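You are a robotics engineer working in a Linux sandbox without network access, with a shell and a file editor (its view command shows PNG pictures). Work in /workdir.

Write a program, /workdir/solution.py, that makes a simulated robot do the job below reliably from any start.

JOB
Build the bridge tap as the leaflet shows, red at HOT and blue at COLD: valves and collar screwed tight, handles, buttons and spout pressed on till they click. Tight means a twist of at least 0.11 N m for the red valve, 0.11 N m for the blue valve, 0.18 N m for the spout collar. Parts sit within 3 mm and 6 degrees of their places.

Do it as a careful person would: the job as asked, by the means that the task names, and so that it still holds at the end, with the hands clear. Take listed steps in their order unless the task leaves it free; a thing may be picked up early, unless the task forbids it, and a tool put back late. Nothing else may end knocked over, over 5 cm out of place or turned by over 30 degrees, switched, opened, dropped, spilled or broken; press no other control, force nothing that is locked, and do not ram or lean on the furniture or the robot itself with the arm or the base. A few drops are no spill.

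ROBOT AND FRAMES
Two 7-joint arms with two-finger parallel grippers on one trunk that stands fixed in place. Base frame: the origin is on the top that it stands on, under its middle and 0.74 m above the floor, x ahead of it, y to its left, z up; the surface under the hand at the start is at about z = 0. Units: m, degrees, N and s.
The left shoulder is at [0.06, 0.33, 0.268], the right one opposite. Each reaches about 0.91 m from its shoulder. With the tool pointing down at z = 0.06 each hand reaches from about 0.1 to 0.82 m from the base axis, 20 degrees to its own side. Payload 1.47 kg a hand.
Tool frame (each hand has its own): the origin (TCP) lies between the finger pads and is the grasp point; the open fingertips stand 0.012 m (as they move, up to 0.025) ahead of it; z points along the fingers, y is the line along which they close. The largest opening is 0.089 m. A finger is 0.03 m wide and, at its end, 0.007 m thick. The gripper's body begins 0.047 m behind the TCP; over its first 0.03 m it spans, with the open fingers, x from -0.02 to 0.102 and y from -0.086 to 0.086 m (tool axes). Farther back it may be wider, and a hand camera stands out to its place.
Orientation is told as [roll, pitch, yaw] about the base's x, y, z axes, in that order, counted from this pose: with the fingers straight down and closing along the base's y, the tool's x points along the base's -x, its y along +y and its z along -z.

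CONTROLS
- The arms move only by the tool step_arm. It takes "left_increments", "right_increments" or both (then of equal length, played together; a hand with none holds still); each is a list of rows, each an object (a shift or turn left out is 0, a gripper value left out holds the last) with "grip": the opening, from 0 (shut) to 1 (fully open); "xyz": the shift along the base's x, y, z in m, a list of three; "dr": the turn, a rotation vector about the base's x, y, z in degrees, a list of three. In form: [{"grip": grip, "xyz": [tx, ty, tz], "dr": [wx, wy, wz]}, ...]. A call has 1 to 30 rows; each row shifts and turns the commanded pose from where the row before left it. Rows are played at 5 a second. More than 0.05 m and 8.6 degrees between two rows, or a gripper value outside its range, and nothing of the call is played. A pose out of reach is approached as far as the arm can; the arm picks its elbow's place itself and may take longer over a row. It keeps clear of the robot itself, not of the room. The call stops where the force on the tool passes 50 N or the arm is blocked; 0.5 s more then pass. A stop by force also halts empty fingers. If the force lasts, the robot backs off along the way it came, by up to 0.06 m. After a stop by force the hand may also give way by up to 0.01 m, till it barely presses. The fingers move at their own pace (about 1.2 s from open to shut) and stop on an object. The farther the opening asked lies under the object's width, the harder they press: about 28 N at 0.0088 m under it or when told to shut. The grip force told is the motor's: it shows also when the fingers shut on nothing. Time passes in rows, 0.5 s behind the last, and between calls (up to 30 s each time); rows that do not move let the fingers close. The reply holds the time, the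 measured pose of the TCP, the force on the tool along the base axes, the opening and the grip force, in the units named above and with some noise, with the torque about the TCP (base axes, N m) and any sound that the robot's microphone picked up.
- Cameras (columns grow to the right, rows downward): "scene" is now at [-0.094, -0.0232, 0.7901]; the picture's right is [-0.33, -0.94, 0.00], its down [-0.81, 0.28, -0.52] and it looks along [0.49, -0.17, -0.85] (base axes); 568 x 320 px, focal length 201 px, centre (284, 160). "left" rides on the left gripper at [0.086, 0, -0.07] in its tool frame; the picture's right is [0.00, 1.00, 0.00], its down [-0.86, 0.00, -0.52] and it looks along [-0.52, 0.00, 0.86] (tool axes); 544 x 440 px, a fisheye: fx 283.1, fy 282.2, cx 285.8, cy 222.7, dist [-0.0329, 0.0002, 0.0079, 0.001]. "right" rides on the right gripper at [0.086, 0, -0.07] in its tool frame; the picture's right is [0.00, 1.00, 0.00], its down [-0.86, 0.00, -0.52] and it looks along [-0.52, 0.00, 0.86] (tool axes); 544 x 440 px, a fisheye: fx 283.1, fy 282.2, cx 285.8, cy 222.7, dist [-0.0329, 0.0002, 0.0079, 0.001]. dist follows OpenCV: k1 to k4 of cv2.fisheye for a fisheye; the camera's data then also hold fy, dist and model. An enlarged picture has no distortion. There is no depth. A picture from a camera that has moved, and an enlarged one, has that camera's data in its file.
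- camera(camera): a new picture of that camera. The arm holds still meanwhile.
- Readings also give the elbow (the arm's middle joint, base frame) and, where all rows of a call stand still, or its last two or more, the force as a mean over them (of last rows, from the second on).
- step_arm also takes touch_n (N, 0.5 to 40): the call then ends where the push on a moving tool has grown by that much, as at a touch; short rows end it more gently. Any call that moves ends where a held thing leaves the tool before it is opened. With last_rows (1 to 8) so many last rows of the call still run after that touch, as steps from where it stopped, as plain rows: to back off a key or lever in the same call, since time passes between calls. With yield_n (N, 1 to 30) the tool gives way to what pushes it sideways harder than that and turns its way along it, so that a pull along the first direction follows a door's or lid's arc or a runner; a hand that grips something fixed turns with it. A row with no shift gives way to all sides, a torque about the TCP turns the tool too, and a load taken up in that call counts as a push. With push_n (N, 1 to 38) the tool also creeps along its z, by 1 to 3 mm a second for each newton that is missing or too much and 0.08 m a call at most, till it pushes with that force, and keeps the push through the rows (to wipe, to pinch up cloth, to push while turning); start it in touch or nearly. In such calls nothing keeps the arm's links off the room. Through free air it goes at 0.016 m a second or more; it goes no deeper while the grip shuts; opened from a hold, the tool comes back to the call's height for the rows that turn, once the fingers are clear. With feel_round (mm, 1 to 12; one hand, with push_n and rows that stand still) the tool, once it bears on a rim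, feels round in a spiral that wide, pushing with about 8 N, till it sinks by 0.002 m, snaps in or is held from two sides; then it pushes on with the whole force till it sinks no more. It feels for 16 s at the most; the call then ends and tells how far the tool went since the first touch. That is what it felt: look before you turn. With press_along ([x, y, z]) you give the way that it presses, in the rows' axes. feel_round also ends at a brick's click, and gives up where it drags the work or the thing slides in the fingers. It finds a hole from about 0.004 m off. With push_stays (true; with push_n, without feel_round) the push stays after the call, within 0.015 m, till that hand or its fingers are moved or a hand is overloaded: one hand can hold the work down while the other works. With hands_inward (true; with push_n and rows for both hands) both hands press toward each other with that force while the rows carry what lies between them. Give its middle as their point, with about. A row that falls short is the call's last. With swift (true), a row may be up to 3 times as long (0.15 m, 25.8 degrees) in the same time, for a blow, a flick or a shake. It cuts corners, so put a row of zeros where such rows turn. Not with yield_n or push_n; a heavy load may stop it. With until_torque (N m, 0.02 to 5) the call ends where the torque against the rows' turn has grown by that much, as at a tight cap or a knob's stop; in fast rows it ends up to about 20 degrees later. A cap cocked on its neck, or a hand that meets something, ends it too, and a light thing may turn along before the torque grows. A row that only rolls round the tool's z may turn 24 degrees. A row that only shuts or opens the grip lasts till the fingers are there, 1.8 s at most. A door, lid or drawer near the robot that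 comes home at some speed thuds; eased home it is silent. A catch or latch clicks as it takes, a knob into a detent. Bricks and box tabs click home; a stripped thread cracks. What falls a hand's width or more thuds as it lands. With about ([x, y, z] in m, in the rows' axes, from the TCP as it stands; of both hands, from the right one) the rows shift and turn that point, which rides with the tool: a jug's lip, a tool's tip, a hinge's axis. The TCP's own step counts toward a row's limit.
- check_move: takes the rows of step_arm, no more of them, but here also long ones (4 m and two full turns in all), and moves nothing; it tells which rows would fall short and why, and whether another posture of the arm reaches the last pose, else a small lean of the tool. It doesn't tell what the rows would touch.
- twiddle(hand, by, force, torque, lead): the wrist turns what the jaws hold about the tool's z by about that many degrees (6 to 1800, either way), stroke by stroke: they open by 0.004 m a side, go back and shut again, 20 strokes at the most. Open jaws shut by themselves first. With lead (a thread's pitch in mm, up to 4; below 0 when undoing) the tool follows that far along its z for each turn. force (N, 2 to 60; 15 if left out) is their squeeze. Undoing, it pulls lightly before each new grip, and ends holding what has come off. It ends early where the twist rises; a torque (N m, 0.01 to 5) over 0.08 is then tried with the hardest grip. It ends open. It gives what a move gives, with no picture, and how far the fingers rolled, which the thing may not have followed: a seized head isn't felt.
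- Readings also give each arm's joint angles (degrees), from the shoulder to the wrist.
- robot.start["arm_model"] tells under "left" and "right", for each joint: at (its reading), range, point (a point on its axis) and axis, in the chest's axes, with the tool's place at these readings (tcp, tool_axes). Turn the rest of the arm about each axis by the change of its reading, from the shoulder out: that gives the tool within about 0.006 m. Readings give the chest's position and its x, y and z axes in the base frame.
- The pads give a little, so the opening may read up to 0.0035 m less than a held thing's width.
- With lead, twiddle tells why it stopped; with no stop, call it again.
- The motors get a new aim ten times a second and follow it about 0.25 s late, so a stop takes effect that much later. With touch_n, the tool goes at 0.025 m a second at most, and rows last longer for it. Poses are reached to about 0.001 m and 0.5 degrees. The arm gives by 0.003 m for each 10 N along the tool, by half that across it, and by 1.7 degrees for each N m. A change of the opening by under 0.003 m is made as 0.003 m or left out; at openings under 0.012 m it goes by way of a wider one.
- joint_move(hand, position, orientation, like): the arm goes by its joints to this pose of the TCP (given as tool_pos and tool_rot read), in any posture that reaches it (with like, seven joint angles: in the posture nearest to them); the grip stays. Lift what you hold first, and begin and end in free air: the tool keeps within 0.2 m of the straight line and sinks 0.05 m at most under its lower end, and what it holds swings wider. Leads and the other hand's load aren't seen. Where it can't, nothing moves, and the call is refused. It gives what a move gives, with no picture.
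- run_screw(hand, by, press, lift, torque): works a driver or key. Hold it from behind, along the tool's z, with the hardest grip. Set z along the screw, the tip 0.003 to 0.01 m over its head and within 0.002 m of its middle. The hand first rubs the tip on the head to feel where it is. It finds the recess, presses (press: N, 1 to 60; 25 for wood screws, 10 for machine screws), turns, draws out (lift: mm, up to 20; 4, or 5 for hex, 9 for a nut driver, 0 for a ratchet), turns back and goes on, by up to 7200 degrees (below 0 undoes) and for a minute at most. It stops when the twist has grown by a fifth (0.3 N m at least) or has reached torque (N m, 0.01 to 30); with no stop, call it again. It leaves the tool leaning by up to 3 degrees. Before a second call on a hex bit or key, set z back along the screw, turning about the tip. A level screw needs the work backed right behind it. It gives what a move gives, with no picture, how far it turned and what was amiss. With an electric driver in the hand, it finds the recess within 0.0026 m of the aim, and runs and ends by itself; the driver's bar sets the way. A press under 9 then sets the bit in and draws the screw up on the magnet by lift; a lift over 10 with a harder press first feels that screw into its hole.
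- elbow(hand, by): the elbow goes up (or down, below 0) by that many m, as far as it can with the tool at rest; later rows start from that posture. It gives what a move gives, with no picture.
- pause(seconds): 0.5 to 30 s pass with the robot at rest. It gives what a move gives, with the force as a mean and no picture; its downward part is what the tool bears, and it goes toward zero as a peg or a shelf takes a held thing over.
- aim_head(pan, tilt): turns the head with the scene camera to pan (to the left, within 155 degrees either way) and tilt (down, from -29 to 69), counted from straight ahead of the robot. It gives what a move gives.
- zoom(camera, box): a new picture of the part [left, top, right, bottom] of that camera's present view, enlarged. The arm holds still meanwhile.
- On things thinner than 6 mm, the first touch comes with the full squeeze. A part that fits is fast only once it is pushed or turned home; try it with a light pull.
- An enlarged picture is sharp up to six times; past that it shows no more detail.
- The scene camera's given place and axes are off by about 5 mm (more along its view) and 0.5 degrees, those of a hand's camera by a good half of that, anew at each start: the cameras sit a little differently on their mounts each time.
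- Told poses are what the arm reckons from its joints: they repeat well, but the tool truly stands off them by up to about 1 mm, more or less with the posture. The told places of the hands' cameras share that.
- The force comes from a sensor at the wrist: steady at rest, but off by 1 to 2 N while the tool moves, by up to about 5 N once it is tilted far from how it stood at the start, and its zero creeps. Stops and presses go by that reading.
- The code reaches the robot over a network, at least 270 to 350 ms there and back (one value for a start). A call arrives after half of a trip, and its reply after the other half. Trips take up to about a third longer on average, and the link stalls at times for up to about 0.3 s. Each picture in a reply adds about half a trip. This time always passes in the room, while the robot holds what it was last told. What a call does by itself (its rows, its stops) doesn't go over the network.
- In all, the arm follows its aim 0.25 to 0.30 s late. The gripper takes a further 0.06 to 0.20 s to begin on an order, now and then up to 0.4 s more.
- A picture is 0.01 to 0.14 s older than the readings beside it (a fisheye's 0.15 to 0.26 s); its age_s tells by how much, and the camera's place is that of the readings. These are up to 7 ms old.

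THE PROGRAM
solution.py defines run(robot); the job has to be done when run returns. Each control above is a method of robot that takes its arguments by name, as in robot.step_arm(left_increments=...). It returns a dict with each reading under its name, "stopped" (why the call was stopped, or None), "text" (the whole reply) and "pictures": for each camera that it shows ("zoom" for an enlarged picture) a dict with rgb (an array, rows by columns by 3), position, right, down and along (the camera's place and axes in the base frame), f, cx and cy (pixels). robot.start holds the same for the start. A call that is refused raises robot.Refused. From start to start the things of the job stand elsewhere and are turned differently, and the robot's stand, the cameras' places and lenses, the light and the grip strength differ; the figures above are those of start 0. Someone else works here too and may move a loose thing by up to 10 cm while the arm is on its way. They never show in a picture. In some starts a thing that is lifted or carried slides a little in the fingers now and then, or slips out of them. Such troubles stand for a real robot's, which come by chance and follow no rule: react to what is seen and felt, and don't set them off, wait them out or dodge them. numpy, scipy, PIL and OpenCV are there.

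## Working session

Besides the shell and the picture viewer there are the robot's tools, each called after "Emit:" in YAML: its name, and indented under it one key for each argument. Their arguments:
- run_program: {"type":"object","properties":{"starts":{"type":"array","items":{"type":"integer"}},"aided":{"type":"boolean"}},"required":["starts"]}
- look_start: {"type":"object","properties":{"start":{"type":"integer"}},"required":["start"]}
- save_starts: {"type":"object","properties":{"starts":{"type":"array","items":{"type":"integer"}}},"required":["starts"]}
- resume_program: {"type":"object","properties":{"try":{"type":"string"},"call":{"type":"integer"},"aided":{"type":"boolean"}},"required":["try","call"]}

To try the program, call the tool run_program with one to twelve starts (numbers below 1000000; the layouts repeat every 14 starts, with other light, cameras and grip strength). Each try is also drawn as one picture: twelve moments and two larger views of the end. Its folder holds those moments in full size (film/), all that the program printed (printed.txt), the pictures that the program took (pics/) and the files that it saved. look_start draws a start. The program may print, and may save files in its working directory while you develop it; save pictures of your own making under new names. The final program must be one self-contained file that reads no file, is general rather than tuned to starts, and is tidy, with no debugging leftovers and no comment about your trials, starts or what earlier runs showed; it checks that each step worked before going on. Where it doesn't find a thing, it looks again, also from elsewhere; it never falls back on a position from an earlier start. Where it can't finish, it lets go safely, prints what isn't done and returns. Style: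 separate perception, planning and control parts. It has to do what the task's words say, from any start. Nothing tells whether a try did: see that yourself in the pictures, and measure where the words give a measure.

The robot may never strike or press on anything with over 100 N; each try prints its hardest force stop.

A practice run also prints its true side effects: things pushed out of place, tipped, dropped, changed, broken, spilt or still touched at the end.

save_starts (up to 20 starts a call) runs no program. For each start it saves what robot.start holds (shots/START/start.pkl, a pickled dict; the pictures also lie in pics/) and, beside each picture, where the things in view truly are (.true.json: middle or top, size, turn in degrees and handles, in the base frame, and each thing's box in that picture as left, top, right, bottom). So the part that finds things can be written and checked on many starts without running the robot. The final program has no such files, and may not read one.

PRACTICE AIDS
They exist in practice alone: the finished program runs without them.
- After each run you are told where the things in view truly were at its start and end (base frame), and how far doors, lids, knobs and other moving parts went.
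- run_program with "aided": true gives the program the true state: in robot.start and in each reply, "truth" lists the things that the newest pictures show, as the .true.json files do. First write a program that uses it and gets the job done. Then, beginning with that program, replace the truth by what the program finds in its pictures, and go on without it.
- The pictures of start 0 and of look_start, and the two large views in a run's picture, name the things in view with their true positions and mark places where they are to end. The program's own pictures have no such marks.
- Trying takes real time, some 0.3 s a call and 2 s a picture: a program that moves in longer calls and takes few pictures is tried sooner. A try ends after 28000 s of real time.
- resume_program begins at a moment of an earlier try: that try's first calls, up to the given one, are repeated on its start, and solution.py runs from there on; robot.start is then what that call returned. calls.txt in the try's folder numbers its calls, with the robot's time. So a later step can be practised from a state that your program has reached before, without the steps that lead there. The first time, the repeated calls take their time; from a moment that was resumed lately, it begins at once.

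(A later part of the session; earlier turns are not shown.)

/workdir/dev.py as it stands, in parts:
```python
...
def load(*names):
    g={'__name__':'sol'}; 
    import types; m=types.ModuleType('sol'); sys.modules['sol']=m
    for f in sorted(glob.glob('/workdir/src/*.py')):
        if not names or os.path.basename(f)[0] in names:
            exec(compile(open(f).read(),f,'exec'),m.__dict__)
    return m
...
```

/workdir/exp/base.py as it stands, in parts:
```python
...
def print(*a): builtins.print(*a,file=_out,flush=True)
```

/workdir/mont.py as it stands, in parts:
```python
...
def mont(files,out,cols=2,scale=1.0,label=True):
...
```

```bash
cd /workdir && cat c1.py c2.py c3.py ov.py lay.py mont.py; ls runs runs/*
```

```text
from dev import *; import calib
from mont import mont
S=load('a','c')
L=[l for l in pickle.load(open('runs/005_start1/log.pkl','rb')) if l['tag'] in('hot','mid','cold','tap')]
a=np.array([-0.5172,0,0.8559]);M0=S.pose([0.086,0,-0.07],np.column_stack([[0,1,0],np.cross(S.unit(a),[0,1,0]),S.unit(a)]))
V=[S.View(l['pic'],told(l['pic'])) for l in L]
for v in V: v.f0=v.f; v.c0=v.centre.copy()
def tap(P):
    ps=[S.Box([-P['bw'],-P['bl'],0],[P['bw'],P['bl'],P['bh']])]
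    for s in(-1,1):
        pl=S.pose([0,s*P['d']/1000,0])
        ps.append(S.Lathe([(P['R'],P['z0']),(P['R'],P['h'])],[(P['rb'],P['z0']),(P['rb'],P['h']-P['cz']),(P['rc'],P['h'])],place=pl))
        ps.append(S.Lathe([(P['Rf'],P['bh']),(P['Rf'],P['bh']+2),(P['Rs'],P['bh']+11),(P['Rs'],P['z0'])],place=pl))
    ps.append(S.Lathe([(P['Rm'],P['zm0']),(P['Rm'],P['hm'])],[(P['mb'],P['zm0']),(P['mb'],P['hm'])]))
    ps.append(S.Lathe([(P['Rt'],P['hm']),(P['Rt'],P['ht'])],[(P['mb'],P['hm']),(P['mb'],P['ht']-P['mcz']),(P['mc'],P['ht'])]))
    for s in(-1,1): ps.append(S.Lathe([(P['Rp'],18),(P['Rp'],72)],place=S.pose([0,0,P['zp']/1000],S.spin([1,0,0],90*s))))
    return S.Shape(ps,0.002)
P0=dict(x=230,y=-50,yaw=0,bw=50,bl=145,bh=29,d=90,R=20,z0=80,h=111,rb=9.5,rc=11,cz=1.5,Rf=24,Rs=11,Rm=19,zm0=80,hm=114,Rt=17,ht=126,mb=13.2,mc=14.5,mcz=1.5,Rp=10,zp=95,tx=0,ty=0,tz=0,rx=0,ry=0,rz=0,fs=0,cu=0,cv=0)
def mk(mode):
  def build(P):
    sh=tap(P);T=S.pose([P['x']/1000,P['y']/1000,0],S.spin([0,0,1],P['yaw']))
    M=S.nudged(M0,np.r_[np.array([P['tx'],P['ty'],P['tz']])/1000,np.radians([P['rx'],P['ry'],P['rz']])])
    out=[]
    for v,l in zip(V,L):
        v.f=v.f0*(1+P['fs']/1000); v.centre=v.c0+[P['cu'],P['cv']]
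        out.append((v,(told(l['pic'])@S.inverse(M0) if mode=='cam' else tool(l['st'],'left'))@M,sh,T,()))
    return out
  return build
if __name__=='__main__':
  for mode in('cam','tool'):
    b=mk(mode)
    P=calib.solve(S,b,P0,['x','y','yaw','bh','h','ht','tx','ty','tz','rx','ry','rz'],[16,12,8,6],most=200,verbose=False)
    P=calib.solve(S,b,P,[k for k in P if k not in('fs','cu','cv')],[8,6,4,3,2,2],most=200)
    print(mode,calib.fmt(P)); pickle.dump(P,open(f'P_{mode}.pkl','wb'))
    if mode=='cam':
        it=b(P); mont([draw(S,it[i][0],[it[i][2:4]]) for i in (1,2,29,30,41,42)],'m.png',3)
from dev import *; import calib,json
from mont import mont
S=load('a','c')
L=pickle.load(open('runs/006_start1/log.pkl','rb'))
def frompng(n):
    p=json.load(open(f'runs/004_start1/pics/{n:03d}_zoom.json')); p['rgb']=cv2.imread(f'runs/004_start1/pics/{n:03d}_zoom.png')[...,::-1].copy(); return dict(pic=p,hand='left')
a=np.array([-0.5172,0,0.8559]);M0=S.pose([0.086,0,-0.07],np.column_stack([[0,1,0],np.cross(S.unit(a),[0,1,0]),S.unit(a)]))
corr=S.inverse(M0)@S.nudged(M0,np.r_[0,0.0002,0,np.radians([-0.02,-0.16,-0.32])])
def arc(r0,z0,R,Z,n=5): return [(r0+R*np.cos(t),z0+Z*np.sin(t)) for t in np.linspace(0,np.pi/2,n)]
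def valve(P): return S.Shape([S.Lathe([(P['r0']-P['c'],0),(P['r0'],P['c']),(P['r0'],P['z1'])]),S.Lathe([(P['R'],P['z1']),(P['R'],P['z2'])],sides=6),S.Lathe([(P['r2'],P['z2']),(P['r2'],P['z3'])]),S.Lathe([(P['rs'],P['z3']),(P['rs'],P['h']-1),(P['rs']-1,P['h'])])])
def handle(P):
    ps=[S.Lathe([(P['r'],0),(P['r'],P['h'])],[(0,0),(0,P['zb']),(P['rb'],P['zb']),(P['rb'],P['h']-P['cz']),(P['rc'],P['h'])])]
    for k in range(4):
        pl=S.turned([0,0,1],90*k)@S.pose([0,0,P['za']/1000],S.spin([0,1,0],90))
        ps.append(S.Lathe([(P['ra'],9)]+[(P['ra'],P['d']-4)]+[(P['rk']*np.cos(t),P['d']+P['rk']*np.sin(t)) for t in np.radians([-35,-10,10,30,50,70,89])],place=pl,sides=24))
    return S.Shape(ps)
def button(P): return S.Shape([S.Lathe([(P['rs'],0),(P['rs'],P['z1']),(P['r'],P['z1']),(P['r'],P['h']-P['cz']),(P['rt'],P['h'])])])
def shroud(P): return S.Shape([S.Lathe([(P['rf'],0),(P['rf'],P['zf']),(P['r'],P['zf']+1)]+arc(P['r1']-P['a'],P['h']-P['b'],P['a'],P['b']),[(P['rh'],0),(P['rh'],P['h'])])])
def bush(P): return S.Shape([S.Lathe([(P['r0'],0),(P['r0'],P['z1']),(P['r'],P['z1']),(P['r'],P['h'])],[(P['rb'],0),(P['rb'],P['h']-P['cz']),(P['rc'],P['h'])])])
def collar(P): return S.Shape([S.Lathe([(P['r'],0),(P['r'],P['h'])],[(16.5,0),(16.5,P['zi']),(P['rb'],P['zi']),(P['rb'],P['h']-P['cz']),(P['rc'],P['h'])])])
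jobs=dict(
 valve=(valve,dict(r0=9,c=1.5,z1=20,R=13.86,z2=30,r2=9,z3=42,rs=4,h=66,x=113,y=92,z=12,yaw=163,pitch=90,roll=0),[L[6],L[7],frompng(10)],['h']),
 handle=(handle,dict(r=10,h=22,zb=15,rb=6.3,cz=1.5,rc=8,za=13,ra=3.5,d=24,rk=5.5,x=379,y=111,yaw=74),[L[0],L[5],frompng(20)],[]),
 button=(button,dict(rs=6,z1=6,r=9.5,h=16,cz=1.5,rt=8,x=291,y=95),[L[2],L[4],frompng(19)],[]),
 shroud=(shroud,dict(rf=18.5,zf=1.5,r=17.5,r1=17.2,a=9,b=9,h=31,rh=4.5,x=371,y=-97),[L[1],frompng(29),L[15]],[]),
 bush=(bush,dict(r0=12.5,z1=17,r=15,h=25,rb=9,cz=1.5,rc=10.5,x=535,y=-325),[L[9],L[10]],[]),
 collar=(collar,dict(r=21,h=25,zi=20,rb=9.2,cz=1.5,rc=10.7,x=305,y=-199),[frompng(28),L[11],L[13]],[]))
ims=[]
for name,(fn,P,ls,fix) in jobs.items():
    V=[S.View(l['pic'],told(l['pic'])) for l in ls]
    for i in range(1,len(V)): P[f'u{i}']=0;P[f'v{i}']=0
    def build(P):
        sh=fn(P);T=S.pose(np.array([P['x'],P['y'],P.get('z',0)])/1000,S.spin([0,0,1],P.get('yaw',0))@S.spin([0,1,0],P.get('pitch',0))@S.spin([0,0,1],P.get('roll',0)+(0 if name!='valve' else 30)))
        if name=='valve': T=T@S.pose([0,0,-0.033])
        return [(v,told(l['pic'])@(corr if l['hand']=='left' else np.eye(4))@S.pose([P.get(f'u{i}',0)/1000,P.get(f'v{i}',0)/1000,0]),sh,T,()) for i,(v,l) in enumerate(zip(V,ls))]
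    pk=[k for k in P if k in('x','y','yaw','pitch','roll') or k[0] in 'uv']
    P=calib.solve(S,build,P,pk,[25,20,15,10,8],verbose=False)
    P=calib.solve(S,build,P,[k for k in P if k not in fix],[12,10,8,6,4,3,2],prior={k:1 for k in P},verbose=False)
    print(name,calib.fmt(P)); ims+=[draw(S,it[0],[it[2:4]],gamma=0.7)[72:472,72:472] for it in build(P)[:2]]
mont(ims,'m.png',4)
from dev import *; import calib,json
from mont import mont
S=load('a','c')
L=[l for l in pickle.load(open('runs/005_start1/log.pkl','rb')) if l['tag'][:7] in('fingerL','fingerR') and l['tag'][7:]!='0']
a=np.array([-0.5172,0,0.8559]);M0=S.pose([0.086,0,-0.07],np.column_stack([[0,1,0],np.cross(S.unit(a),[0,1,0]),S.unit(a)]))
V=[S.View(l['pic'],np.eye(4)) for l in L]
gaps={'1':88.8,'0.75':66.8,'0.5':44.7,'0.35':30.9,'0.2':18.1,'0':0}
def fingers(P,g):
    tip=55*np.sqrt(1-((g/2-9)/55)**2)-29.9+P['dz']; h=g/2+P['dy']; ps=[]
    pl=S.turned([1,0,0],90)
    for s in(-1,1):
        ps.append(S.Prism(S.rectangle(-P['px'],P['px'],tip-P['p1'],tip-P['p0'],P['pr']),s*h,s*(h+P['py']),pl))
        ps.append(S.Prism(S.rectangle(-P['fx'],P['fx'],tip-P['f1'],tip,P['fr']),s*(h+P['py']),s*(h+P['fy']),pl))
        ps.append(S.Prism(S.rectangle(-P['bx'],P['bx'],tip-38,tip-P['bz']),s*(h+P['fy']),s*(h+P['by']),pl))
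    return S.Shape(ps,0.001)
P=dict(dz=0,dy=0,px=15,p0=1,p1=38.5,pr=3,py=2,fx=16,f1=40,fr=3.5,fy=6.2,bx=10,by=12,bz=13,tx=-0.03,ty=0.14,tz=0,rx=-0.035,ry=-0.13,rz=-0.28)
for k,g in gaps.items(): P['g'+k]=g
_c=S.contour
def only(view,shape,T,scr=(),most=400):
    S.contour=_c; i,px,n=S.outline(view,shape,T,scr,most); S.contour=only
    tip=shape.points[:,2].max(); p=shape.points[i]
    k=(p[:,2]>tip-0.024)|((shape.owner[i]%3==0)&(p[:,2]>tip-0.034))
    return i[k],px[k],n[k]
S.contour=only
def build(P):
    M=S.nudged(M0,np.r_[np.array([P['tx'],P['ty'],P['tz']])/1000,np.radians([P['rx'],P['ry'],P['rz']])])
    return [(v,M,fingers(P,P['g'+l['tag'][7:]]),np.eye(4),()) for v,l in zip(V,L)]
P=calib.solve(S,build,P,['dz','px','p0','p1','fx','fy','fr','pr','bx','by','bz'],[12,10,8,6],prior={k:1 for k in P})
P=calib.solve(S,build,P,[k for k in P if k[0] not in 'tr' and k not in('dy','p1','f1')],[6,4,3,2],prior={k:1 for k in P})
print(calib.fmt(P))
P2=calib.solve(S,build,P,['tx','ty','tz','rx','ry','rz'],[3,2,2],prior={k:1 for k in P});print(calib.fmt(P2))
mont([draw(S,it[0],[it[2:4]],gamma=0.5) for it in [build(P)[i] for i in (0,5,8)]],'m.png',3)
from dev import *
from mont import mont
exec(open('exp/base.py').read().split('class X')[0])
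S=load('a','b','e')
L=pickle.load(open('runs/006_start1/log.pkl','rb'))
L7=pickle.load(open('runs/007_start4/log.pkl','rb'))
def over(p,B,sc=1):
    im=cv2.resize((255*(p['rgb'][...,::-1]/255.)**0.6).astype(np.uint8),None,fx=sc,fy=sc); m=np.zeros(im.shape[:2],np.uint8)
    u=S.unit(np.random.randn(300,3))
    for b in B: cv2.fillConvexPoly(m,cv2.convexHull((project(p,b[:3]+u*b[3])*sc).astype(np.int32)),255)
    cv2.drawContours(im,cv2.findContours(m,cv2.RETR_LIST,1)[0],-1,(0,0,255),1); return im
ims=[]
for i in (21,22,23):
    B=S.hand_cover(L[i]['st']['left_finger_gap']); B[:,:3]=S.apply(tool(L[i]['st'],'left'),B[:,:3]); ims.append(over(L[i]['pic'],B)[:440])
B=np.vstack([S.beads(*c) for c in S.POLE_COVER])
ims.append(over(L[19]['pic'],B))
o=[l for l in L7 if l['tag']=='other']
ims+=[over(o[3]['pic'],B),over(o[20]['pic'],B)]
mont(ims,'m.png',3)
import json,glob,pickle
for s in range(14):
    T={}
    for f in glob.glob(f'shots/{s}/pics/*.true.json'):
        for t in json.load(open(f))['things']:
            T[(t['name'],tuple(t.get('centre',t.get('top'))))]=t
    d=pickle.load(open(f'shots/{s}/start.pkl','rb'))
    print('---',s,d['left_tool_pos'],d['right_tool_pos'],d['head pan, tilt'],d['chest position'], d['pictures']['scene']['position'])
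    for k,t in sorted(T.items()):
        print('  ',k[0],k[1],t['size'],t['yaw'],t['tilt'],t['foot_top_z'],{a:b for a,b in t.items() if a not in('name','centre','size','yaw','tilt','foot_top_z','box')})
import sys,cv2,numpy as np
def mont(files,out,cols=2,scale=1.0,label=True):
    ims=[cv2.imread(f) if isinstance(f,str) else f for f in files]
    ims=[cv2.resize(i,None,fx=scale,fy=scale,interpolation=cv2.INTER_CUBIC if scale>1 else cv2.INTER_AREA) for i in ims]
    h=max(i.shape[0] for i in ims);w=max(i.shape[1] for i in ims)
    rows=(len(ims)+cols-1)//cols
    M=np.zeros((rows*h,cols*w,3),np.uint8)
    for k,i in enumerate(ims):
        y,x=k//cols*h,k%cols*w
        M[y:y+i.shape[0],x:x+i.shape[1]]=i
        if label and isinstance(files[k],str): cv2.putText(M,files[k].split('/')[-1],(x+3,y+12),0,0.4,(0,255,255),1)
    cv2.imwrite(out,M)
if __name__=='__main__':
    mont(sys.argv[4:],sys.argv[1],int(sys.argv[2]),float(sys.argv[3]))
runs:
002_start1
003_start1
004_start1
005_start1
006_start1
007_start4

runs/002_start1:
pics

runs/003_start1:
calls.txt
film
film.png
pics
printed.txt
solution.py

runs/004_start1:
calls.txt
film
film.png
pics
printed.txt
solution.py

runs/005_start1:
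calls.txt
film
film.png
log.pkl
pics
printed.txt
solution.py

runs/006_start1:
calls.txt
film
film.png
log.pkl
out.txt
pics
printed.txt
solution.py

runs/007_start4:
calls.txt
film
film.png
log.pkl
out.txt
pics
printed.txt
solution.py
```

```bash
cd /workdir && python3 lay.py | cut -c1-200 | head -220
```

```text
--- 0 [0.3153, -0.0556, 0.3779] [0.4348, -0.4909, 0.351] [-19.3, 58.7] [0.0001, 0.0, 0.268] [-0.094  -0.0232  0.7901]
   blue index button (0.303, -0.062, 0.008) [0.019, 0.019, 0.016] 56.0 0 [0.0, 0.016] {}
   blue valve (0.138, -0.073, 0.012) [0.028, 0.024, 0.066] -141.0 90 [0.0, 0.024] {}
   cross handle (0.067, -0.176, 0.011) [0.059, 0.059, 0.022] -37.0 0 [0.0, 0.022] {}
   cross handle (0.125, 0.043, 0.011) [0.059, 0.059, 0.022] -45.0 0 [0.0, 0.022] {}
   leaflet (0.534, -0.062, 0.133) [0.42, 0.193, 0.265] -47.0 0 [0.0, 0.265] {}
   nylon bush (0.271, -0.341, 0.013) [0.03, 0.03, 0.025] -16.0 0 [0.0, 0.025] {}
   red index button (0.294, -0.117, 0.008) [0.019, 0.019, 0.016] -53.0 0 [0.0, 0.016] {}
   red valve (0.173, -0.208, 0.012) [0.028, 0.024, 0.066] -105.0 90 [0.0, 0.024] {}
   spout block (0.703, -0.41, 0.02) [0.07, 0.12, 0.04] 45.0 0 [0.0, 0.04] {}
   spout collar (0.413, -0.165, 0.013) [0.042, 0.042, 0.025] -97.0 0 [0.0, 0.025] {}
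   swan neck spout (0.719, -0.425, 0.092) [0.027, 0.126, 0.168] 45.0 2 [0.006, 0.179] {}
   valve block (0.141, -0.141, 0.01) [0.11, 0.05, 0.02] -45.0 0 [0.0, 0.02] {}
   valve shroud (0.315, -0.503, 0.016) [0.037, 0.037, 0.031] 49.0 0 [0.0, 0.031] {}
   valve shroud (0.413, -0.673, 0.016) [0.037, 0.037, 0.031] -138.0 0 [0.0, 0.031] {}
--- 1 [0.3792, 0.0987, 0.3313] [0.3583, -0.2927, 0.3161] [-7.1, 63.1] [-0.0001, -0.0001, 0.268] [-0.0959 -0.008   0.7849]
   blue index button (0.291, 0.095, 0.008) [0.019, 0.019, 0.016] -177.0 0 [0.0, 0.016] {}
   blue valve (0.115, 0.192, 0.012) [0.028, 0.024, 0.066] -179.0 90 [0.0, 0.024] {}
   cross handle (0.226, 0.371, 0.011) [0.059, 0.059, 0.022] -83.0 0 [0.0, 0.022] {}
   cross handle (0.379, 0.111, 0.011) [0.059, 0.059, 0.022] 74.0 0 [0.0, 0.022] {}
   leaflet (0.573, 0.011, 0.133) [0.42, 0.193, 0.265] -81.0 0 [0.0, 0.265] {}
   nylon bush (0.535, -0.325, 0.013) [0.03, 0.03, 0.025] 41.0 0 [0.0, 0.025] {}
   red index button (0.299, 0.042, 0.008) [0.019, 0.019, 0.016] -1.0 0 [0.0, 0.016] {}
   red valve (0.113, 0.092, 0.012) [0.028, 0.024, 0.066] -107.0 90 [0.0, 0.024] {}
   spout block (0.231, -0.453, 0.02) [0.07, 0.12, 0.04] -35.0 0 [0.0, 0.04] {}
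   spout collar (0.305, -0.199, 0.013) [0.042, 0.042, 0.025] 147.0 0 [0.0, 0.025] {}
   swan neck spout (0.219, -0.471, 0.092) [0.027, 0.126, 0.168] -35.0 2 [0.006, 0.179] {}
   valve block (0.2, 0.2, 0.01) [0.11, 0.05, 0.02] -90.0 0 [0.0, 0.02] {}
   valve shroud (0.108, -0.185, 0.016) [0.037, 0.037, 0.031] 39.0 0 [0.0, 0.031] {}
   valve shroud (0.371, -0.097, 0.016) [0.037, 0.037, 0.031] 42.0 0 [0.0, 0.031] {}
--- 2 [0.3191, -0.0291, 0.3654] [0.3673, -0.5274, 0.3113] [-26.6, 62.3] [0.0001, -0.0, 0.2679] [-0.1013 -0.0295  0.7858]
   blue index button (0.28, -0.018, 0.008) [0.019, 0.019, 0.016] -91.0 0 [0.0, 0.016] {}
   blue valve (0.18, 0.077, 0.012) [0.028, 0.024, 0.066] 78.0 90 [0.0, 0.024] {}
   cross handle (0.203, 0.194, 0.011) [0.059, 0.059, 0.022] 30.0 0 [0.0, 0.022] {}
   cross handle (0.382, 0.031, 0.011) [0.059, 0.059, 0.022] 180.0 0 [0.0, 0.022] {}
   leaflet (0.57, -0.151, 0.133) [0.42, 0.193, 0.265] -92.0 0 [0.0, 0.265] {}
   nylon bush (0.188, -0.452, 0.013) [0.03, 0.03, 0.025] 63.0 0 [0.0, 0.025] {}
   red index button (0.396, -0.056, 0.008) [0.019, 0.019, 0.016] 78.0 0 [0.0, 0.016] {}
   red valve (0.12, 0.01, 0.012) [0.028, 0.024, 0.066] -49.0 90 [0.0, 0.024] {}
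   spout block (0.309, -0.648, 0.02) [0.07, 0.12, 0.04] 29.0 0 [0.0, 0.04] {}
   spout collar (0.307, -0.355, 0.013) [0.042, 0.042, 0.025] -40.0 0 [0.0, 0.025] {}
   swan neck spout (0.32, -0.667, 0.092) [0.027, 0.126, 0.168] 29.0 2 [0.006, 0.179] {}
   valve block (0.202, 0.005, 0.01) [0.11, 0.05, 0.02] -100.0 0 [0.0, 0.02] {}
   valve shroud (0.189, -0.573, 0.016) [0.037, 0.037, 0.031] 59.0 0 [0.0, 0.031] {}
   valve shroud (0.388, -0.447, 0.016) [0.037, 0.037, 0.031] 158.0 0 [0.0, 0.031] {}
--- 3 [0.318, -0.0391, 0.3711] [0.3561, -0.4109, 0.3891] [-14.9, 62.7] [-0.0001, 0.0001, 0.2681] [-0.0961 -0.017   0.7834]
   blue index button (0.213, -0.066, 0.008) [0.019, 0.019, 0.016] 149.0 0 [0.0, 0.016] {}
   blue valve (0.141, -0.056, 0.012) [0.028, 0.024, 0.066] 37.0 90 [0.0, 0.024] {}
   cross handle (0.028, -0.208, 0.011) [0.059, 0.059, 0.022] 84.0 0 [0.0, 0.022] {}
   cross handle (0.171, 0.032, 0.011) [0.059, 0.059, 0.022] 55.0 0 [0.0, 0.022] {}
   leaflet (0.575, -0.031, 0.133) [0.42, 0.193, 0.265] -28.0 0 [0.0, 0.265] {}
   nylon bush (0.421, -0.445, 0.013) [0.03, 0.03, 0.025] -55.0 0 [0.0, 0.025] {}
   red index button (0.314, -0.072, 0.008) [0.019, 0.019, 0.016] -61.0 0 [0.0, 0.016] {}
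   red valve (0.223, -0.179, 0.012) [0.028, 0.024, 0.066] 111.0 90 [0.0, 0.024] {}
   spout collar (0.52, -0.412, 0.013) [0.042, 0.042, 0.025] -120.0 0 [0.0, 0.025] {}
   swan neck spout (0.618, -0.562, 0.092) [0.027, 0.126, 0.168] 23.0 2 [0.006, 0.179] {}
   valve block (0.133, -0.108, 0.01) [0.11, 0.05, 0.02] -32.0 0 [0.0, 0.02] {}
   valve shroud (0.39, -0.142, 0.016) [0.037, 0.037, 0.031] -138.0 0 [0.0, 0.031] {}
   valve shroud (0.599, -0.341, 0.016) [0.037, 0.037, 0.031] 57.0 0 [0.0, 0.031] {}
--- 4 [0.354, 0.1674, 0.3882] [0.3743, -0.1163, 0.3795] [-5.8, 62.6] [0.0, 0.0001, 0.2679] [-0.0952 -0.0065  0.7855]
   blue index button (0.305, 0.136, 0.008) [0.019, 0.019, 0.016] -6.0 0 [0.0, 0.016] {}
   blue valve (0.264, 0.226, 0.012) [0.028, 0.024, 0.066] -2.0 90 [0.0, 0.024] {}
   cross handle (0.191, 0.393, 0.011) [0.059, 0.059, 0.022] -107.0 0 [0.0, 0.022] {}
   cross handle (0.282, 0.297, 0.011) [0.059, 0.059, 0.022] -61.0 0 [0.0, 0.022] {}
   leaflet (0.54, -0.07, 0.133) [0.42, 0.193, 0.265] -87.0 0 [0.0, 0.265] {}
   nylon bush (0.147, -0.098, 0.013) [0.03, 0.03, 0.025] -77.0 0 [0.0, 0.025] {}
   red index button (0.309, 0.017, 0.008) [0.019, 0.019, 0.016] -170.0 0 [0.0, 0.016] {}
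   red valve (0.12, 0.173, 0.012) [0.028, 0.024, 0.066] -142.0 90 [0.0, 0.024] {}
   spout collar (0.298, -0.271, 0.013) [0.042, 0.042, 0.025] -148.0 0 [0.0, 0.025] {}
   swan neck spout (0.361, -0.427, 0.092) [0.027, 0.126, 0.168] -27.0 2 [0.006, 0.179] {}
   valve block (0.2, 0.2, 0.01) [0.11, 0.05, 0.02] -90.0 0 [0.0, 0.02] {}
   valve shroud (0.159, -0.151, 0.016) [0.037, 0.037, 0.031] 4.0 0 [0.0, 0.031] {}
   valve shroud (0.178, -0.378, 0.016) [0.037, 0.037, 0.031] -108.0 0 [0.0, 0.031] {}
--- 5 [0.3861, -0.066, 0.3361] [0.4267, -0.4925, 0.3032] [-29.3, 65.6] [-0.0001, -0.0, 0.2681] [-0.1064 -0.0301  0.7822]
   blue index button (0.406, 0.072, 0.008) [0.019, 0.019, 0.016] -68.0 0 [0.0, 0.016] {}
   blue valve (0.127, 0.092, 0.012) [0.028, 0.024, 0.066] 116.0 90 [0.0, 0.024] {}
   cross handle (0.095, 0.207, 0.011) [0.059, 0.059, 0.022] 19.0 0 [0.0, 0.022] {}
   cross handle (0.457, 0.145, 0.011) [0.059, 0.059, 0.022] 69.0 0 [0.0, 0.022] {}
   leaflet (0.548, -0.243, 0.133) [0.42, 0.193, 0.265] -93.0 0 [0.0, 0.265] {}
   nylon bush (0.389, -0.366, 0.013) [0.03, 0.03, 0.025] 46.0 0 [0.0, 0.025] {}
   red index button (0.28, 0.078, 0.008) [0.019, 0.019, 0.016] -87.0 0 [0.0, 0.016] {}
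   red valve (0.212, 0.037, 0.041) [0.028, 0.024, 0.066] -95.0 0 [0.008, 0.074] {}
   spout block (0.27, -0.558, 0.02) [0.07, 0.12, 0.04] -21.0 0 [0.0, 0.04] {}
   spout collar (0.292, -0.344, 0.013) [0.042, 0.042, 0.025] -136.0 0 [0.0, 0.025] {}
   swan neck spout (0.262, -0.579, 0.092) [0.027, 0.126, 0.168] -21.0 2 [0.006, 0.179] {}
   valve block (0.214, 0.065, 0.01) [0.11, 0.05, 0.02] -95.0 0 [0.0, 0.02] {}
   valve shroud (0.006, -0.539, 0.016) [0.037, 0.037, 0.031] -163.0 0 [0.0, 0.031] {}
   valve shroud (0.056, -0.176, 0.016) [0.037, 0.037, 0.031] 7.0 0 [0.0, 0.031] {}
--- 6 [0.3853, 0.0705, 0.3648] [0.3215, -0.2239, 0.3617] [-5.8, 65.5] [-0.0001, -0.0001, 0.268] [-0.0988 -0.0063  0.7823]
   blue index button (0.353, 0.233, 0.008) [0.019, 0.019, 0.016] -3.0 0 [0.0, 0.016] {}
   blue valve (0.053, 0.221, 0.012) [0.028, 0.024, 0.066] -68.0 90 [0.0, 0.024] {}
   cross handle (0.209, 0.378, 0.011) [0.059, 0.059, 0.022] 112.0 0 [0.0, 0.022] {}
   cross handle (0.35, 0.389, 0.011) [0.059, 0.059, 0.022] 128.0 0 [0.0, 0.022] {}
   leaflet (0.502, 0.052, 0.133) [0.42, 0.193, 0.265] -87.0 0 [0.0, 0.265] {}
   nylon bush (0.253, -0.468, 0.013) [0.03, 0.03, 0.025] 16.0 0 [0.0, 0.025] {}
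   red index button (0.322, 0.192, 0.008) [0.019, 0.019, 0.016] 164.0 0 [0.0, 0.016] {}
   red valve (0.08, 0.135, 0.012) [0.028, 0.024, 0.066] 32.0 90 [0.0, 0.024] {}
   spout block (0.371, -0.377, 0.02) [0.07, 0.12, 0.04] 37.0 0 [0.0, 0.04] {}
   spout collar (0.323, -0.227, 0.013) [0.042, 0.042, 0.025] 165.0 0 [0.0, 0.025] {}
   swan neck spout (0.384, -0.395, 0.092) [0.027, 0.126, 0.168] 37.0 2 [0.006, 0.179] {}
   valve shroud (0.207, -0.257, 0.016) [0.037, 0.037, 0.031] -38.0 0 [0.0, 0.031] {}
   valve shroud (0.351, -0.069, 0.016) [0.037, 0.037, 0.031] 45.0 0 [0.0, 0.031] {}
--- 7 [0.4628, -0.0051, 0.372] [0.0679, -0.7309, 0.3838] [-31.3, 61.1] [-0.0, -0.0001, 0.268] [-0.1027 -0.0348  0.7872]
   blue index button (0.313, -0.022, 0.008) [0.019, 0.019, 0.016] 179.0 0 [0.0, 0.016] {}
   blue valve (0.146, -0.001, 0.012) [0.028, 0.024, 0.066] -18.0 90 [0.0, 0.024] {}
   cross handle (0.171, 0.145, 0.011) [0.059, 0.059, 0.022] 37.0 0 [0.0, 0.022] {}
   cross handle (0.278, 0.1, 0.011) [0.059, 0.059, 0.022] -9.0 0 [0.0, 0.022] {}
   leaflet (0.487, -0.167, 0.133) [0.42, 0.193, 0.265] -84.0 0 [0.0, 0.265] {}
   nylon bush (0.38, -0.43, 0.013) [0.03, 0.03, 0.025] -54.0 0 [0.0, 0.025] {}
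   red index button (0.275, -0.01, 0.008) [0.019, 0.019, 0.016] 16.0 0 [0.0, 0.016] {}
   red valve (0.128, -0.072, 0.012) [0.028, 0.024, 0.066] -173.0 90 [0.0, 0.024] {}
   spout collar (0.292, -0.445, 0.013) [0.042, 0.042, 0.025] -168.0 0 [0.0, 0.025] {}
   swan neck spout (0.371, -0.635, 0.092) [0.027, 0.126, 0.168] -3.0 2 [0.006, 0.179] {}
   valve block (0.2, 0.0, 0.01) [0.11, 0.05, 0.02] -90.0 0 [0.0, 0.02] {}
   valve shroud (0.086, -0.458, 0.016) [0.037, 0.037, 0.031] 165.0 0 [0.0, 0.031] {}
   valve shroud (0.128, -0.615, 0.016) [0.037, 0.037, 0.031] 63.0 0 [0.0, 0.031] {}
--- 8 [0.4625, -0.0077, 0.3306] [0.4136, -0.4817, 0.3473] [-22.4, 58.8] [0.0001, -0.0001, 0.268] [-0.0944 -0.0271  0.788 ]
   blue index button (0.116, -0.069, 0.008) [0.019, 0.019, 0.016] 69.0 0 [0.0, 0.016] {}
   blue valve (0.087, -0.152, 0.041) [0.028, 0.024, 0.066] -36.0 0 [0.008, 0.074] {}
   cross handle (0.013, -0.197, 0.011) [0.059, 0.059, 0.022] -112.0 0 [0.0, 0.022] {}
   cross handle (0.137, 0.053, 0.011) [0.059, 0.059, 0.022] 90.0 0 [0.0, 0.022] {}
   leaflet (0.549, -0.021, 0.133) [0.42, 0.193, 0.265] -59.0 0 [0.0, 0.265] {}
   nylon bush (0.367, -0.61, 0.013) [0.03, 0.03, 0.025] 139.0 0 [0.0, 0.025] {}
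   red index button (0.308, -0.02, 0.008) [0.019, 0.019, 0.016] 40.0 0 [0.0, 0.016] {}
   red valve (0.186, -0.214, 0.012) [0.028, 0.024, 0.066] 123.0 90 [0.0, 0.024] {}
   spout block (0.71, -0.437, 0.02) [0.07, 0.12, 0.04] 83.0 0 [0.0, 0.04] {}
   spout collar (0.444, -0.483, 0.013) [0.042, 0.042, 0.025] -122.0 0 [0.0, 0.025] {}
   swan neck spout (0.732, -0.44, 0.092) [0.027, 0.126, 0.168] 83.0 2 [0.006, 0.179] {}
   valve shroud (0.469, -0.286, 0.016) [0.037, 0.037, 0.031] 77.0 0 [0.0, 0.031] {}
   valve shroud (0.563, -0.299, 0.016) [0.037, 0.037, 0.031] -111.0 0 [0.0, 0.031] {}
--- 9 [0.3903, -0.0378, 0.3117] [0.1867, -0.7101, 0.3909] [-29.9, 58.6] [-0.0001, -0.0002, 0.2678] [-0.0993 -0.0349  0.7902]
   blue index button (0.313, -0.004, 0.008) [0.019, 0.019, 0.016] -74.0 0 [0.0, 0.016] {}
   blue valve (0.218, 0.003, 0.012) [0.028, 0.024, 0.066] 15.0 90 [0.0, 0.024] {}
   cross handle (0.221, 0.141, 0.011) [0.059, 0.059, 0.022] -136.0 0 [0.0, 0.022] {}
   cross handle (0.371, 0.081, 0.011) [0.059, 0.059, 0.022] 64.0 0 [0.0, 0.022] {}
   leaflet (0.57, -0.216, 0.133) [0.42, 0.193, 0.265] -109.0 0 [0.0, 0.265] {}
   nylon bush (0.117, -0.629, 0.013) [0.03, 0.03, 0.025] 83.0 0 [0.0, 0.025] {}
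   red index button (0.32, -0.152, 0.008) [0.019, 0.019, 0.016] -61.0 0 [0.0, 0.016] {}
   red valve (0.161, -0.067, 0.014) [0.028, 0.024, 0.066] -154.0 90 [-0.003, 0.031] {}
   spout block (0.372, -0.603, 0.02) [0.07, 0.12, 0.04] -34.0 0 [0.0, 0.04] {}
   spout collar (0.183, -0.48, 0.013) [0.042, 0.042, 0.025] 55.0 0 [0.0, 0.025] {}
   swan neck spout (0.359, -0.621, 0.092) [0.027, 0.126, 0.168] -34.0 2 [0.006, 0.179] {}
   valve block (0.18, -0.017, 0.01) [0.11, 0.05, 0.02] -66.0 0 [0.0, 0.02] {}
   valve shroud (0.09, -0.718, 0.016) [0.037, 0.037, 0.031] 24.0 0 [0.0, 0.031] {}
   valve shroud (0.421, -0.497, 0.016) [0.037, 0.037, 0.031] 9.0 0 [0.0, 0.031] {}
--- 10 [0.3845, 0.2575, 0.402] [0.375, -0.1144, 0.3504] [-6.3, 62.0] [-0.0001, 0.0, 0.2678] [-0.0944 -0.0074  0.7861]
   blue index button (0.354, 0.252, 0.008) [0.019, 0.019, 0.016] -123.0 0 [0.0, 0.016] {}
   blue valve (0.275, 0.291, 0.012) [0.028, 0.024, 0.066] 28.0 90 [0.0, 0.024] {}
   cross handle (0.29, 0.396, 0.011) [0.059, 0.059, 0.022] 110.0 0 [0.0, 0.022] {}
   cross handle (0.407, 0.347, 0.011) [0.059, 0.059, 0.022] 66.0 0 [0.0, 0.022] {}
   leaflet (0.556, -0.026, 0.133) [0.42, 0.193, 0.265] -101.0 0 [0.0, 0.265] {}
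   nylon bush (0.155, -0.212, 0.013) [0.03, 0.03, 0.025] -19.0 0 [0.0, 0.025] {}
   red index button (0.141, 0.004, 0.008) [0.019, 0.019, 0.016] 96.0 0 [0.0, 0.016] {}
   red valve (0.141, 0.142, 0.012) [0.028, 0.024, 0.066] -26.0 90 [0.0, 0.024] {}
   spout collar (0.199, -0.324, 0.013) [0.042, 0.042, 0.025] -38.0 0 [0.0, 0.025] {}
   swan neck spout (0.356, -0.465, 0.092) [0.027, 0.126, 0.168] 14.0 2 [0.006, 0.179] {}
   valve block (0.259, 0.223, 0.01) [0.11, 0.05, 0.02] -67.0 0 [0.0, 0.02] {}
   valve shroud (0.161, -0.06, 0.016) [0.037, 0.037, 0.031] 126.0 0 [0.0, 0.031] {}
   valve shroud (0.346, -0.181, 0.016) [0.037, 0.037, 0.031] -164.0 0 [0.0, 0.031] {}
--- 11 [0.3169, -0.0481, 0.3848] [0.0683, -0.7304, 0.3979] [-32.9, 63.6] [0.0001, -0.0001, 0.2679] [-0.1062 -0.0347  0.7842]
   blue index button (0.241, -0.096, 0.008) [0.019, 0.019, 0.016] 171.0 0 [0.0, 0.016] {}
   blue valve (0.118, -0.014, 0.012) [0.028, 0.024, 0.066] -149.0 90 [0.0, 0.024] {}
   cross handle (0.172, 0.173, 0.011) [0.059, 0.059, 0.022] 58.0 0 [0.0, 0.022] {}
   cross handle (0.376, 0.07, 0.011) [0.059, 0.059, 0.022] -27.0 0 [0.0, 0.022] {}
   leaflet (0.466, -0.224, 0.133) [0.42, 0.193, 0.265] -84.0 0 [0.0, 0.265] {}
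   nylon bush (0.181, -0.491, 0.013) [0.03, 0.03, 0.025] 1.0 0 [0.0, 0.025] {}
   red index button (0.305, -0.091, 0.008) [0.019, 0.019, 0.016] 160.0 0 [0.0, 0.016] {}
   red valve (0.105, -0.072, 0.012) [0.028, 0.024, 0.066] -35.0 90 [0.0, 0.024] {}
   spout block (0.256, -0.665, 0.02) [0.07, 0.12, 0.04] 6.0 0 [0.0, 0.04] {}
   spout collar (0.297, -0.407, 0.013) [0.042, 0.042, 0.025] 65.0 0 [0.0, 0.025] {}
   swan neck spout (0.259, -0.687, 0.092) [0.027, 0.126, 0.168] 6.0 2 [0.006, 0.179] {}
   valve block (0.2, 0.0, 0.01) [0.11, 0.05, 0.02] -90.0 0 [0.0, 0.02] {}
   valve shroud (0.089, -0.664, 0.016) [0.037, 0.037, 0.031] 180.0 0 [0.0, 0.031] {}
   valve shroud (0.308, -0.295, 0.016) [0.037, 0.037, 0.031] -93.0 0 [0.0, 0.031] {}
--- 12 [0.3916, -0.0099, 0.3733] [0.1864, -0.7102, 0.3954] [-18.9, 61.9] [0.0, 0.0001, 0.268] [-0.0974 -0.0214  0.7863]
   blue index button (0.279, 0.005, 0.008) [0.019, 0.019, 0.016] -103.0 0 [0.0, 0.016] {}
   blue valve (0.144, 0.047, 0.012) [0.028, 0.024, 0.066] 167.0 90 [0.0, 0.024] {}
   cross handle (0.153, 0.192, 0.011) [0.059, 0.059, 0.022] -176.0 0 [0.0, 0.022] {}
   cross handle (0.356, 0.119, 0.011) [0.059, 0.059, 0.022] -104.0 0 [0.0, 0.022] {}
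   leaflet (0.559, -0.264, 0.133) [0.42, 0.193, 0.265] -91.0 0 [0.0, 0.265] {}
   nylon bush (0.122, -0.593, 0.013) [0.03, 0.03, 0.025] -84.0 0 [0.0, 0.025] {}
   red index button (0.313, -0.226, 0.008) [0.019, 0.019, 0.016] -17.0 0 [0.0, 0.016] {}
   red valve (0.237, -0.079, 0.012) [0.028, 0.024, 0.066] -110.0 90 [0.0, 0.024] {}
   spout block (0.38, -0.611, 0.02) [0.07, 0.12, 0.04] 23.0 0 [0.0, 0.04] {}
   spout collar (0.377, -0.463, 0.013) [0.042, 0.042, 0.025] -82.0 0 [0.0, 0.025] {}
   swan neck spout (0.388, -0.631, 0.092) [0.027, 0.126, 0.168] 23.0 2 [0.006, 0.179] {}
   valve block (0.2, 0.0, 0.01) [0.11, 0.05, 0.02] -90.0 0 [0.0, 0.02] {}
   valve shroud (0.069, -0.529, 0.016) [0.037, 0.037, 0.031] -103.0 0 [0.0, 0.031] {}
   valve shroud (0.116, -0.194, 0.016) [0.037, 0.037, 0.031] 114.0 0 [0.0, 0.031] {}
--- 13 [0.3919, -0.0024, 0.4031] [0.2975, -0.4329, 0.3961] [-19.0, 63.7] [0.0001, 0.0001, 0.2681] [-0.0996 -0.0209  0.7842]
   blue index button (0.381, -0.056, 0.008) [0.019, 0.019, 0.016] 143.0 0 [0.0, 0.016] {}
   blue valve (0.128, 0.059, 0.012) [0.028, 0.024, 0.066] 26.0 90 [0.0, 0.024] {}
   cross handle (0.265, 0.201, 0.011) [0.059, 0.059, 0.022] 29.0 0 [0.0, 0.022] {}
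   cross handle (0.343, 0.026, 0.011) [0.059, 0.059, 0.022] -178.0 0 [0.0, 0.022] {}
   leaflet (0.582, -0.257, 0.133) [0.42, 0.193, 0.265] -91.0 0 [0.0, 0.265] {}
   nylon bush (0.065, -0.527, 0.013) [0.03, 0.03, 0.025] -58.0 0 [0.0, 0.025] {}
   red index button (0.331, -0.141, 0.008) [0.019, 0.019, 0.016] 74.0 0 [0.0, 0.016] {}
   red valve (0.115, -0.012, 0.012) [0.028, 0.024, 0.066] 59.0 90 [0.0, 0.024] {}
   spout block (0.321, -0.587, 0.02) [0.07, 0.12, 0.04] 14.0 0 [0.0, 0.04] {}
   spout collar (0.323, -0.398, 0.013) [0.042, 0.042, 0.025] -106.0 0 [0.0, 0.025] {}
   swan neck spout (0.326, -0.609, 0.092) [0.027, 0.126, 0.168] 14.0 2 [0.006, 0.179] {}
   valve block (0.184, 0.01, 0.01) [0.11, 0.05, 0.02] -85.0 0 [0.0, 0.02] {}
   valve shroud (0.323, -0.323, 0.016) [0.037, 0.037, 0.031] -83.0 0 [0.0, 0.031] {}
   valve shroud (0.385, -0.358, 0.016) [0.037, 0.037, 0.031] -6.0 0 [0.0, 0.031] {}
```

View /workdir/start0/pics/000_scene.png

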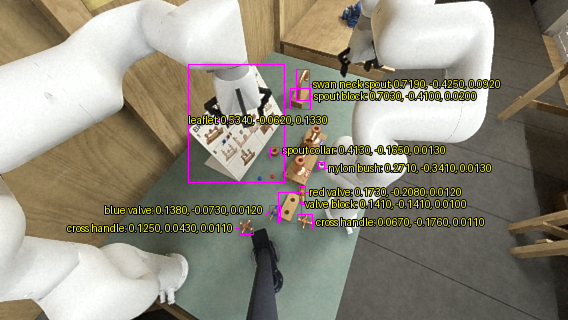

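```bash
cd /workdir && ls runs/003_start1/pics runs/004_start1/pics | head -120 | tr '\n' ' '; cat exp/e1.py exp/e2.py; python3 - <<'E'
import pickle
for r in ('005_start1','006_start1'):
    L=pickle.load(open(f'runs/{r}/log.pkl','rb')); print(r,[(i,l['tag'],l['hand'][0]) for i,l in enumerate(L)])
E
```

```text
runs/003_start1/pics: 000_left.json 000_left.png 000_right.json 000_right.png 000_scene.json 000_scene.png 001_zoom.json 001_zoom.png 002_zoom.json 002_zoom.png 003_zoom.json 003_zoom.png 004_zoom.json 004_zoom.png 005_zoom.json 005_zoom.png 006_zoom.json 006_zoom.png 007_zoom.json 007_zoom.png 008_zoom.json 008_zoom.png 009_zoom.json 009_zoom.png  runs/004_start1/pics: 000_left.json 000_left.png 000_right.json 000_right.png 000_scene.json 000_scene.png 004_zoom.json 004_zoom.png 005_zoom.json 005_zoom.png 008_left.json 008_left.png 009_zoom.json 009_zoom.png 010_zoom.json 010_zoom.png 011_zoom.json 011_zoom.png 015_zoom.json 015_zoom.png 019_zoom.json 019_zoom.png 020_zoom.json 020_zoom.png 024_left.json 024_left.png 025_zoom.json 025_zoom.png 026_zoom.json 026_zoom.png 027_zoom.json 027_zoom.png 028_zoom.json 028_zoom.png 029_zoom.json 029_zoom.png 030_left.json 030_left.png def run(robot):
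    x=X(robot)
    r=x.go('left',[0.25,0.2,0.25],[0,0,0]); print(r['text']); print(r.keys(), r['pictures'].keys())
    r=x.call('check_move',left_increments=[{'xyz':[-0.2,-0.15,-0.2]}]); print(r)
    r=x.call('check_move',left_increments=[{'xyz':[-0.05,0,-0.2]}]); print(r)
    r=x.call('zoom',camera='scene',box=[250,95,320,135])
    r=x.call('zoom',camera='scene',box=[240,200,330,290])
    # valves from above
    x.go('left',[0.22,0.16,0.10],[0,0,0]); x.call('camera',camera='left')
    x.zoom('left',[0.115,0.192,0.012],0.045); x.zoom('left',[0.113,0.092,0.012],0.045);x.zoom('left',[0.2,0.2,0.02],0.065)
    x.go('left',[0.33,0.2,0.10],[0,0,0]); x.go('left',[0.29,0.371,0.08],[0,0,0]); x.zoom('left',[0.226,0.371,0.011],0.04)
    x.go('left',[0.36,0.08,0.18],[0,0,0]);x.go('left',[0.36,0.08,0.08],[0,0,0]); x.zoom('left',[0.295,0.07,0.008],0.045)
    x.zoom('left',[0.379,0.111,0.011],0.04)
    x.go('left',[0.36,0.08,0.2],[0,0,0]);x.go('left',[0.29,-0.03,0.2],[0,0,0]);x.call('camera',camera='left')
    x.zoom('left',[0.22,0.03,0.08],0.04);x.zoom('left',[0.2,-0.05,0.08],0.04);x.zoom('left',[0.2,-0.13,0.08],0.04)
    x.zoom('left',[0.305,-0.199,0.013],0.04);x.zoom('left',[0.371,-0.097,0.013],0.04)
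    print(x.call('camera',camera='left')['text'])
def run(robot):
    x=X(robot); log=[]
    def shot(h,tag,box):
        r=x.call('zoom',camera=h,box=box) if box else x.call('camera',camera=h)
        log.append(dict(tag=tag,hand=h,pic=list(r['pictures'].values())[0],st={k:v for k,v in x.st.items() if k!='pictures'}))
    def shotat(h,tag,P,rad):
        r=x.zoom(h,P,rad)
        if r: log.append(dict(tag=tag,hand=h,pic=list(r['pictures'].values())[0],st={k:v for k,v in x.st.items() if k!='pictures'}))
    x.go('right',[0.35,-0.5,0.33],[0,0,0])
    x.go('left',[0.33,0.3,0.15],[0,0,0])
    for g in (1,0.75,0.5,0.35,0.2,0.0):
        x.call('step_arm',left_increments=[{'grip':g}]); x.call('pause',seconds=0.7); x.show('left')
        shot('left','finger%g'%g,[90,200,480,440])
        w=g*110
        shot('left','fingerL%g'%g,[int(285-w-100),235,int(285-w+50),385])
        shot('left','fingerR%g'%g,[int(285+w-50),235,int(285+w+100),385])
    x.call('step_arm',left_increments=[{'grip':1}])
    x.go('left',[0.33,0.2,0.3],[0,0,0])
    for p,rpy in [([0.3,-0.03,0.22],[0,0,0]),([0.28,-0.03,0.22],[0,0,40]),([0.22,0.03,0.22],[0,0,90]),([0.15,0.0,0.22],[0,0,140]),([0.13,-0.03,0.28],[0,0,180]),([0.22,0.03,0.3],[0,0,90]),([0.3,-0.03,0.33],[0,0,0]),([0.28,0.05,0.25],[-25,0,0]),([0.28,-0.13,0.25],[20,0,0]),([0.3,-0.03,0.25],[0,25,0]),([0.22,-0.03,0.25],[0,-20,0])]:
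        x.go('left',p,rpy); x.call('pause',seconds=0.5)
        shotat('left','tap',[0.225,-0.035,0.05],0.12)
        shotat('left','hot',[0.225,0.045,0.06],0.06)
        shotat('left','mid',[0.225,-0.035,0.1],0.04)
        shotat('left','cold',[0.225,-0.115,0.06],0.06)
        shot('left','wide',None)
    pickle.dump(log,open('log.pkl','wb'))
005_start1 [(0, 'finger1', 'l'), (1, 'fingerL1', 'l'), (2, 'fingerR1', 'l'), (3, 'finger0.75', 'l'), (4, 'fingerL0.75', 'l'), (5, 'fingerR0.75', 'l'), (6, 'finger0.5', 'l'), (7, 'fingerL0.5', 'l'), (8, 'fingerR0.5', 'l'), (9, 'finger0.35', 'l'), (10, 'fingerL0.35', 'l'), (11, 'fingerR0.35', 'l'), (12, 'finger0.2', 'l'), (13, 'fingerL0.2', 'l'), (14, 'fingerR0.2', 'l'), (15, 'finger0', 'l'), (16, 'fingerL0', 'l'), (17, 'fingerR0', 'l'), (18, 'tap', 'l'), (19, 'hot', 'l'), (20, 'mid', 'l'), (21, 'cold', 'l'), (22, 'wide', 'l'), (23, 'tap', 'l'), (24, 'hot', 'l'), (25, 'mid', 'l'), (26, 'cold', 'l'), (27, 'wide', 'l'), (28, 'tap', 'l'), (29, 'hot', 'l'), (30, 'mid', 'l'), (31, 'cold', 'l'), (32, 'wide', 'l'), (33, 'tap', 'l'), (34, 'hot', 'l'), (35, 'mid', 'l'), (36, 'cold', 'l'), (37, 'wide', 'l'), (38, 'tap', 'l'), (39, 'hot', 'l'), (40, 'mid', 'l'), (41, 'cold', 'l'), (42, 'wide', 'l'), (43, 'tap', 'l'), (44, 'hot', 'l'), (45, 'mid', 'l'), (46, 'cold', 'l'), (47, 'wide', 'l'), (48, 'tap', 'l'), (49, 'hot', 'l'), (50, 'mid', 'l'), (51, 'cold', 'l'), (52, 'wide', 'l'), (53, 'tap', 'l'), (54, 'hot', 'l'), (55, 'mid', 'l'), (56, 'cold', 'l'), (57, 'wide', 'l'), (58, 'tap', 'l'), (59, 'hot', 'l'), (60, 'mid', 'l'), (61, 'cold', 'l'), (62, 'wide', 'l'), (63, 'tap', 'l'), (64, 'hot', 'l'), (65, 'mid', 'l'), (66, 'cold', 'l'), (67, 'wide', 'l'), (68, 'tap', 'l'), (69, 'hot', 'l'), (70, 'mid', 'l'), (71, 'cold', 'l'), (72, 'wide', 'l')]
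006_start1 [(0, 'handle', 'l'), (1, 'shroud', 'l'), (2, 'button', 'l'), (3, 'rbutton', 'l'), (4, 'button', 'l'), (5, 'handle', 'l'), (6, 'valve', 'l'), (7, 'valve', 'l'), (8, 'bvalve', 'l'), (9, 'bush', 'r'), (10, 'bush', 'r'), (11, 'collar', 'r'), (12, 'shroud', 'r'), (13, 'collar', 'r'), (14, 'shroud', 'r'), (15, 'shroud', 'r'), (16, 'spout', 'r'), (17, 'spout', 'r'), (18, 'spout', 'r'), (19, 'pole', 'r'), (20, 'arm', 'r'), (21, 'grip', 'r'), (22, 'grip', 'r'), (23, 'grip', 'r'), (24, 'grip', 'r'), (25, 'pole', 'l')]
```

```bash
cd /workdir && python3 - <<'E'
import pickle
from mont import mont
L=pickle.load(open('runs/006_start1/log.pkl','rb'))
L5=pickle.load(open('runs/005_start1/log.pkl','rb'))
ims=[L[i]['pic']['rgb'][...,::-1].copy() for i in (0,1,2,6,9,11,16,17,18)]+[L5[i]['pic']['rgb'][...,::-1].copy() for i in (18,28,0)]
mont(ims,'m.png',4,0.7)
E
python3 mont.py m2.png 2 1.3 runs/003_start1/pics/00[1-4]_zoom.png
```

```text
(no output)
```

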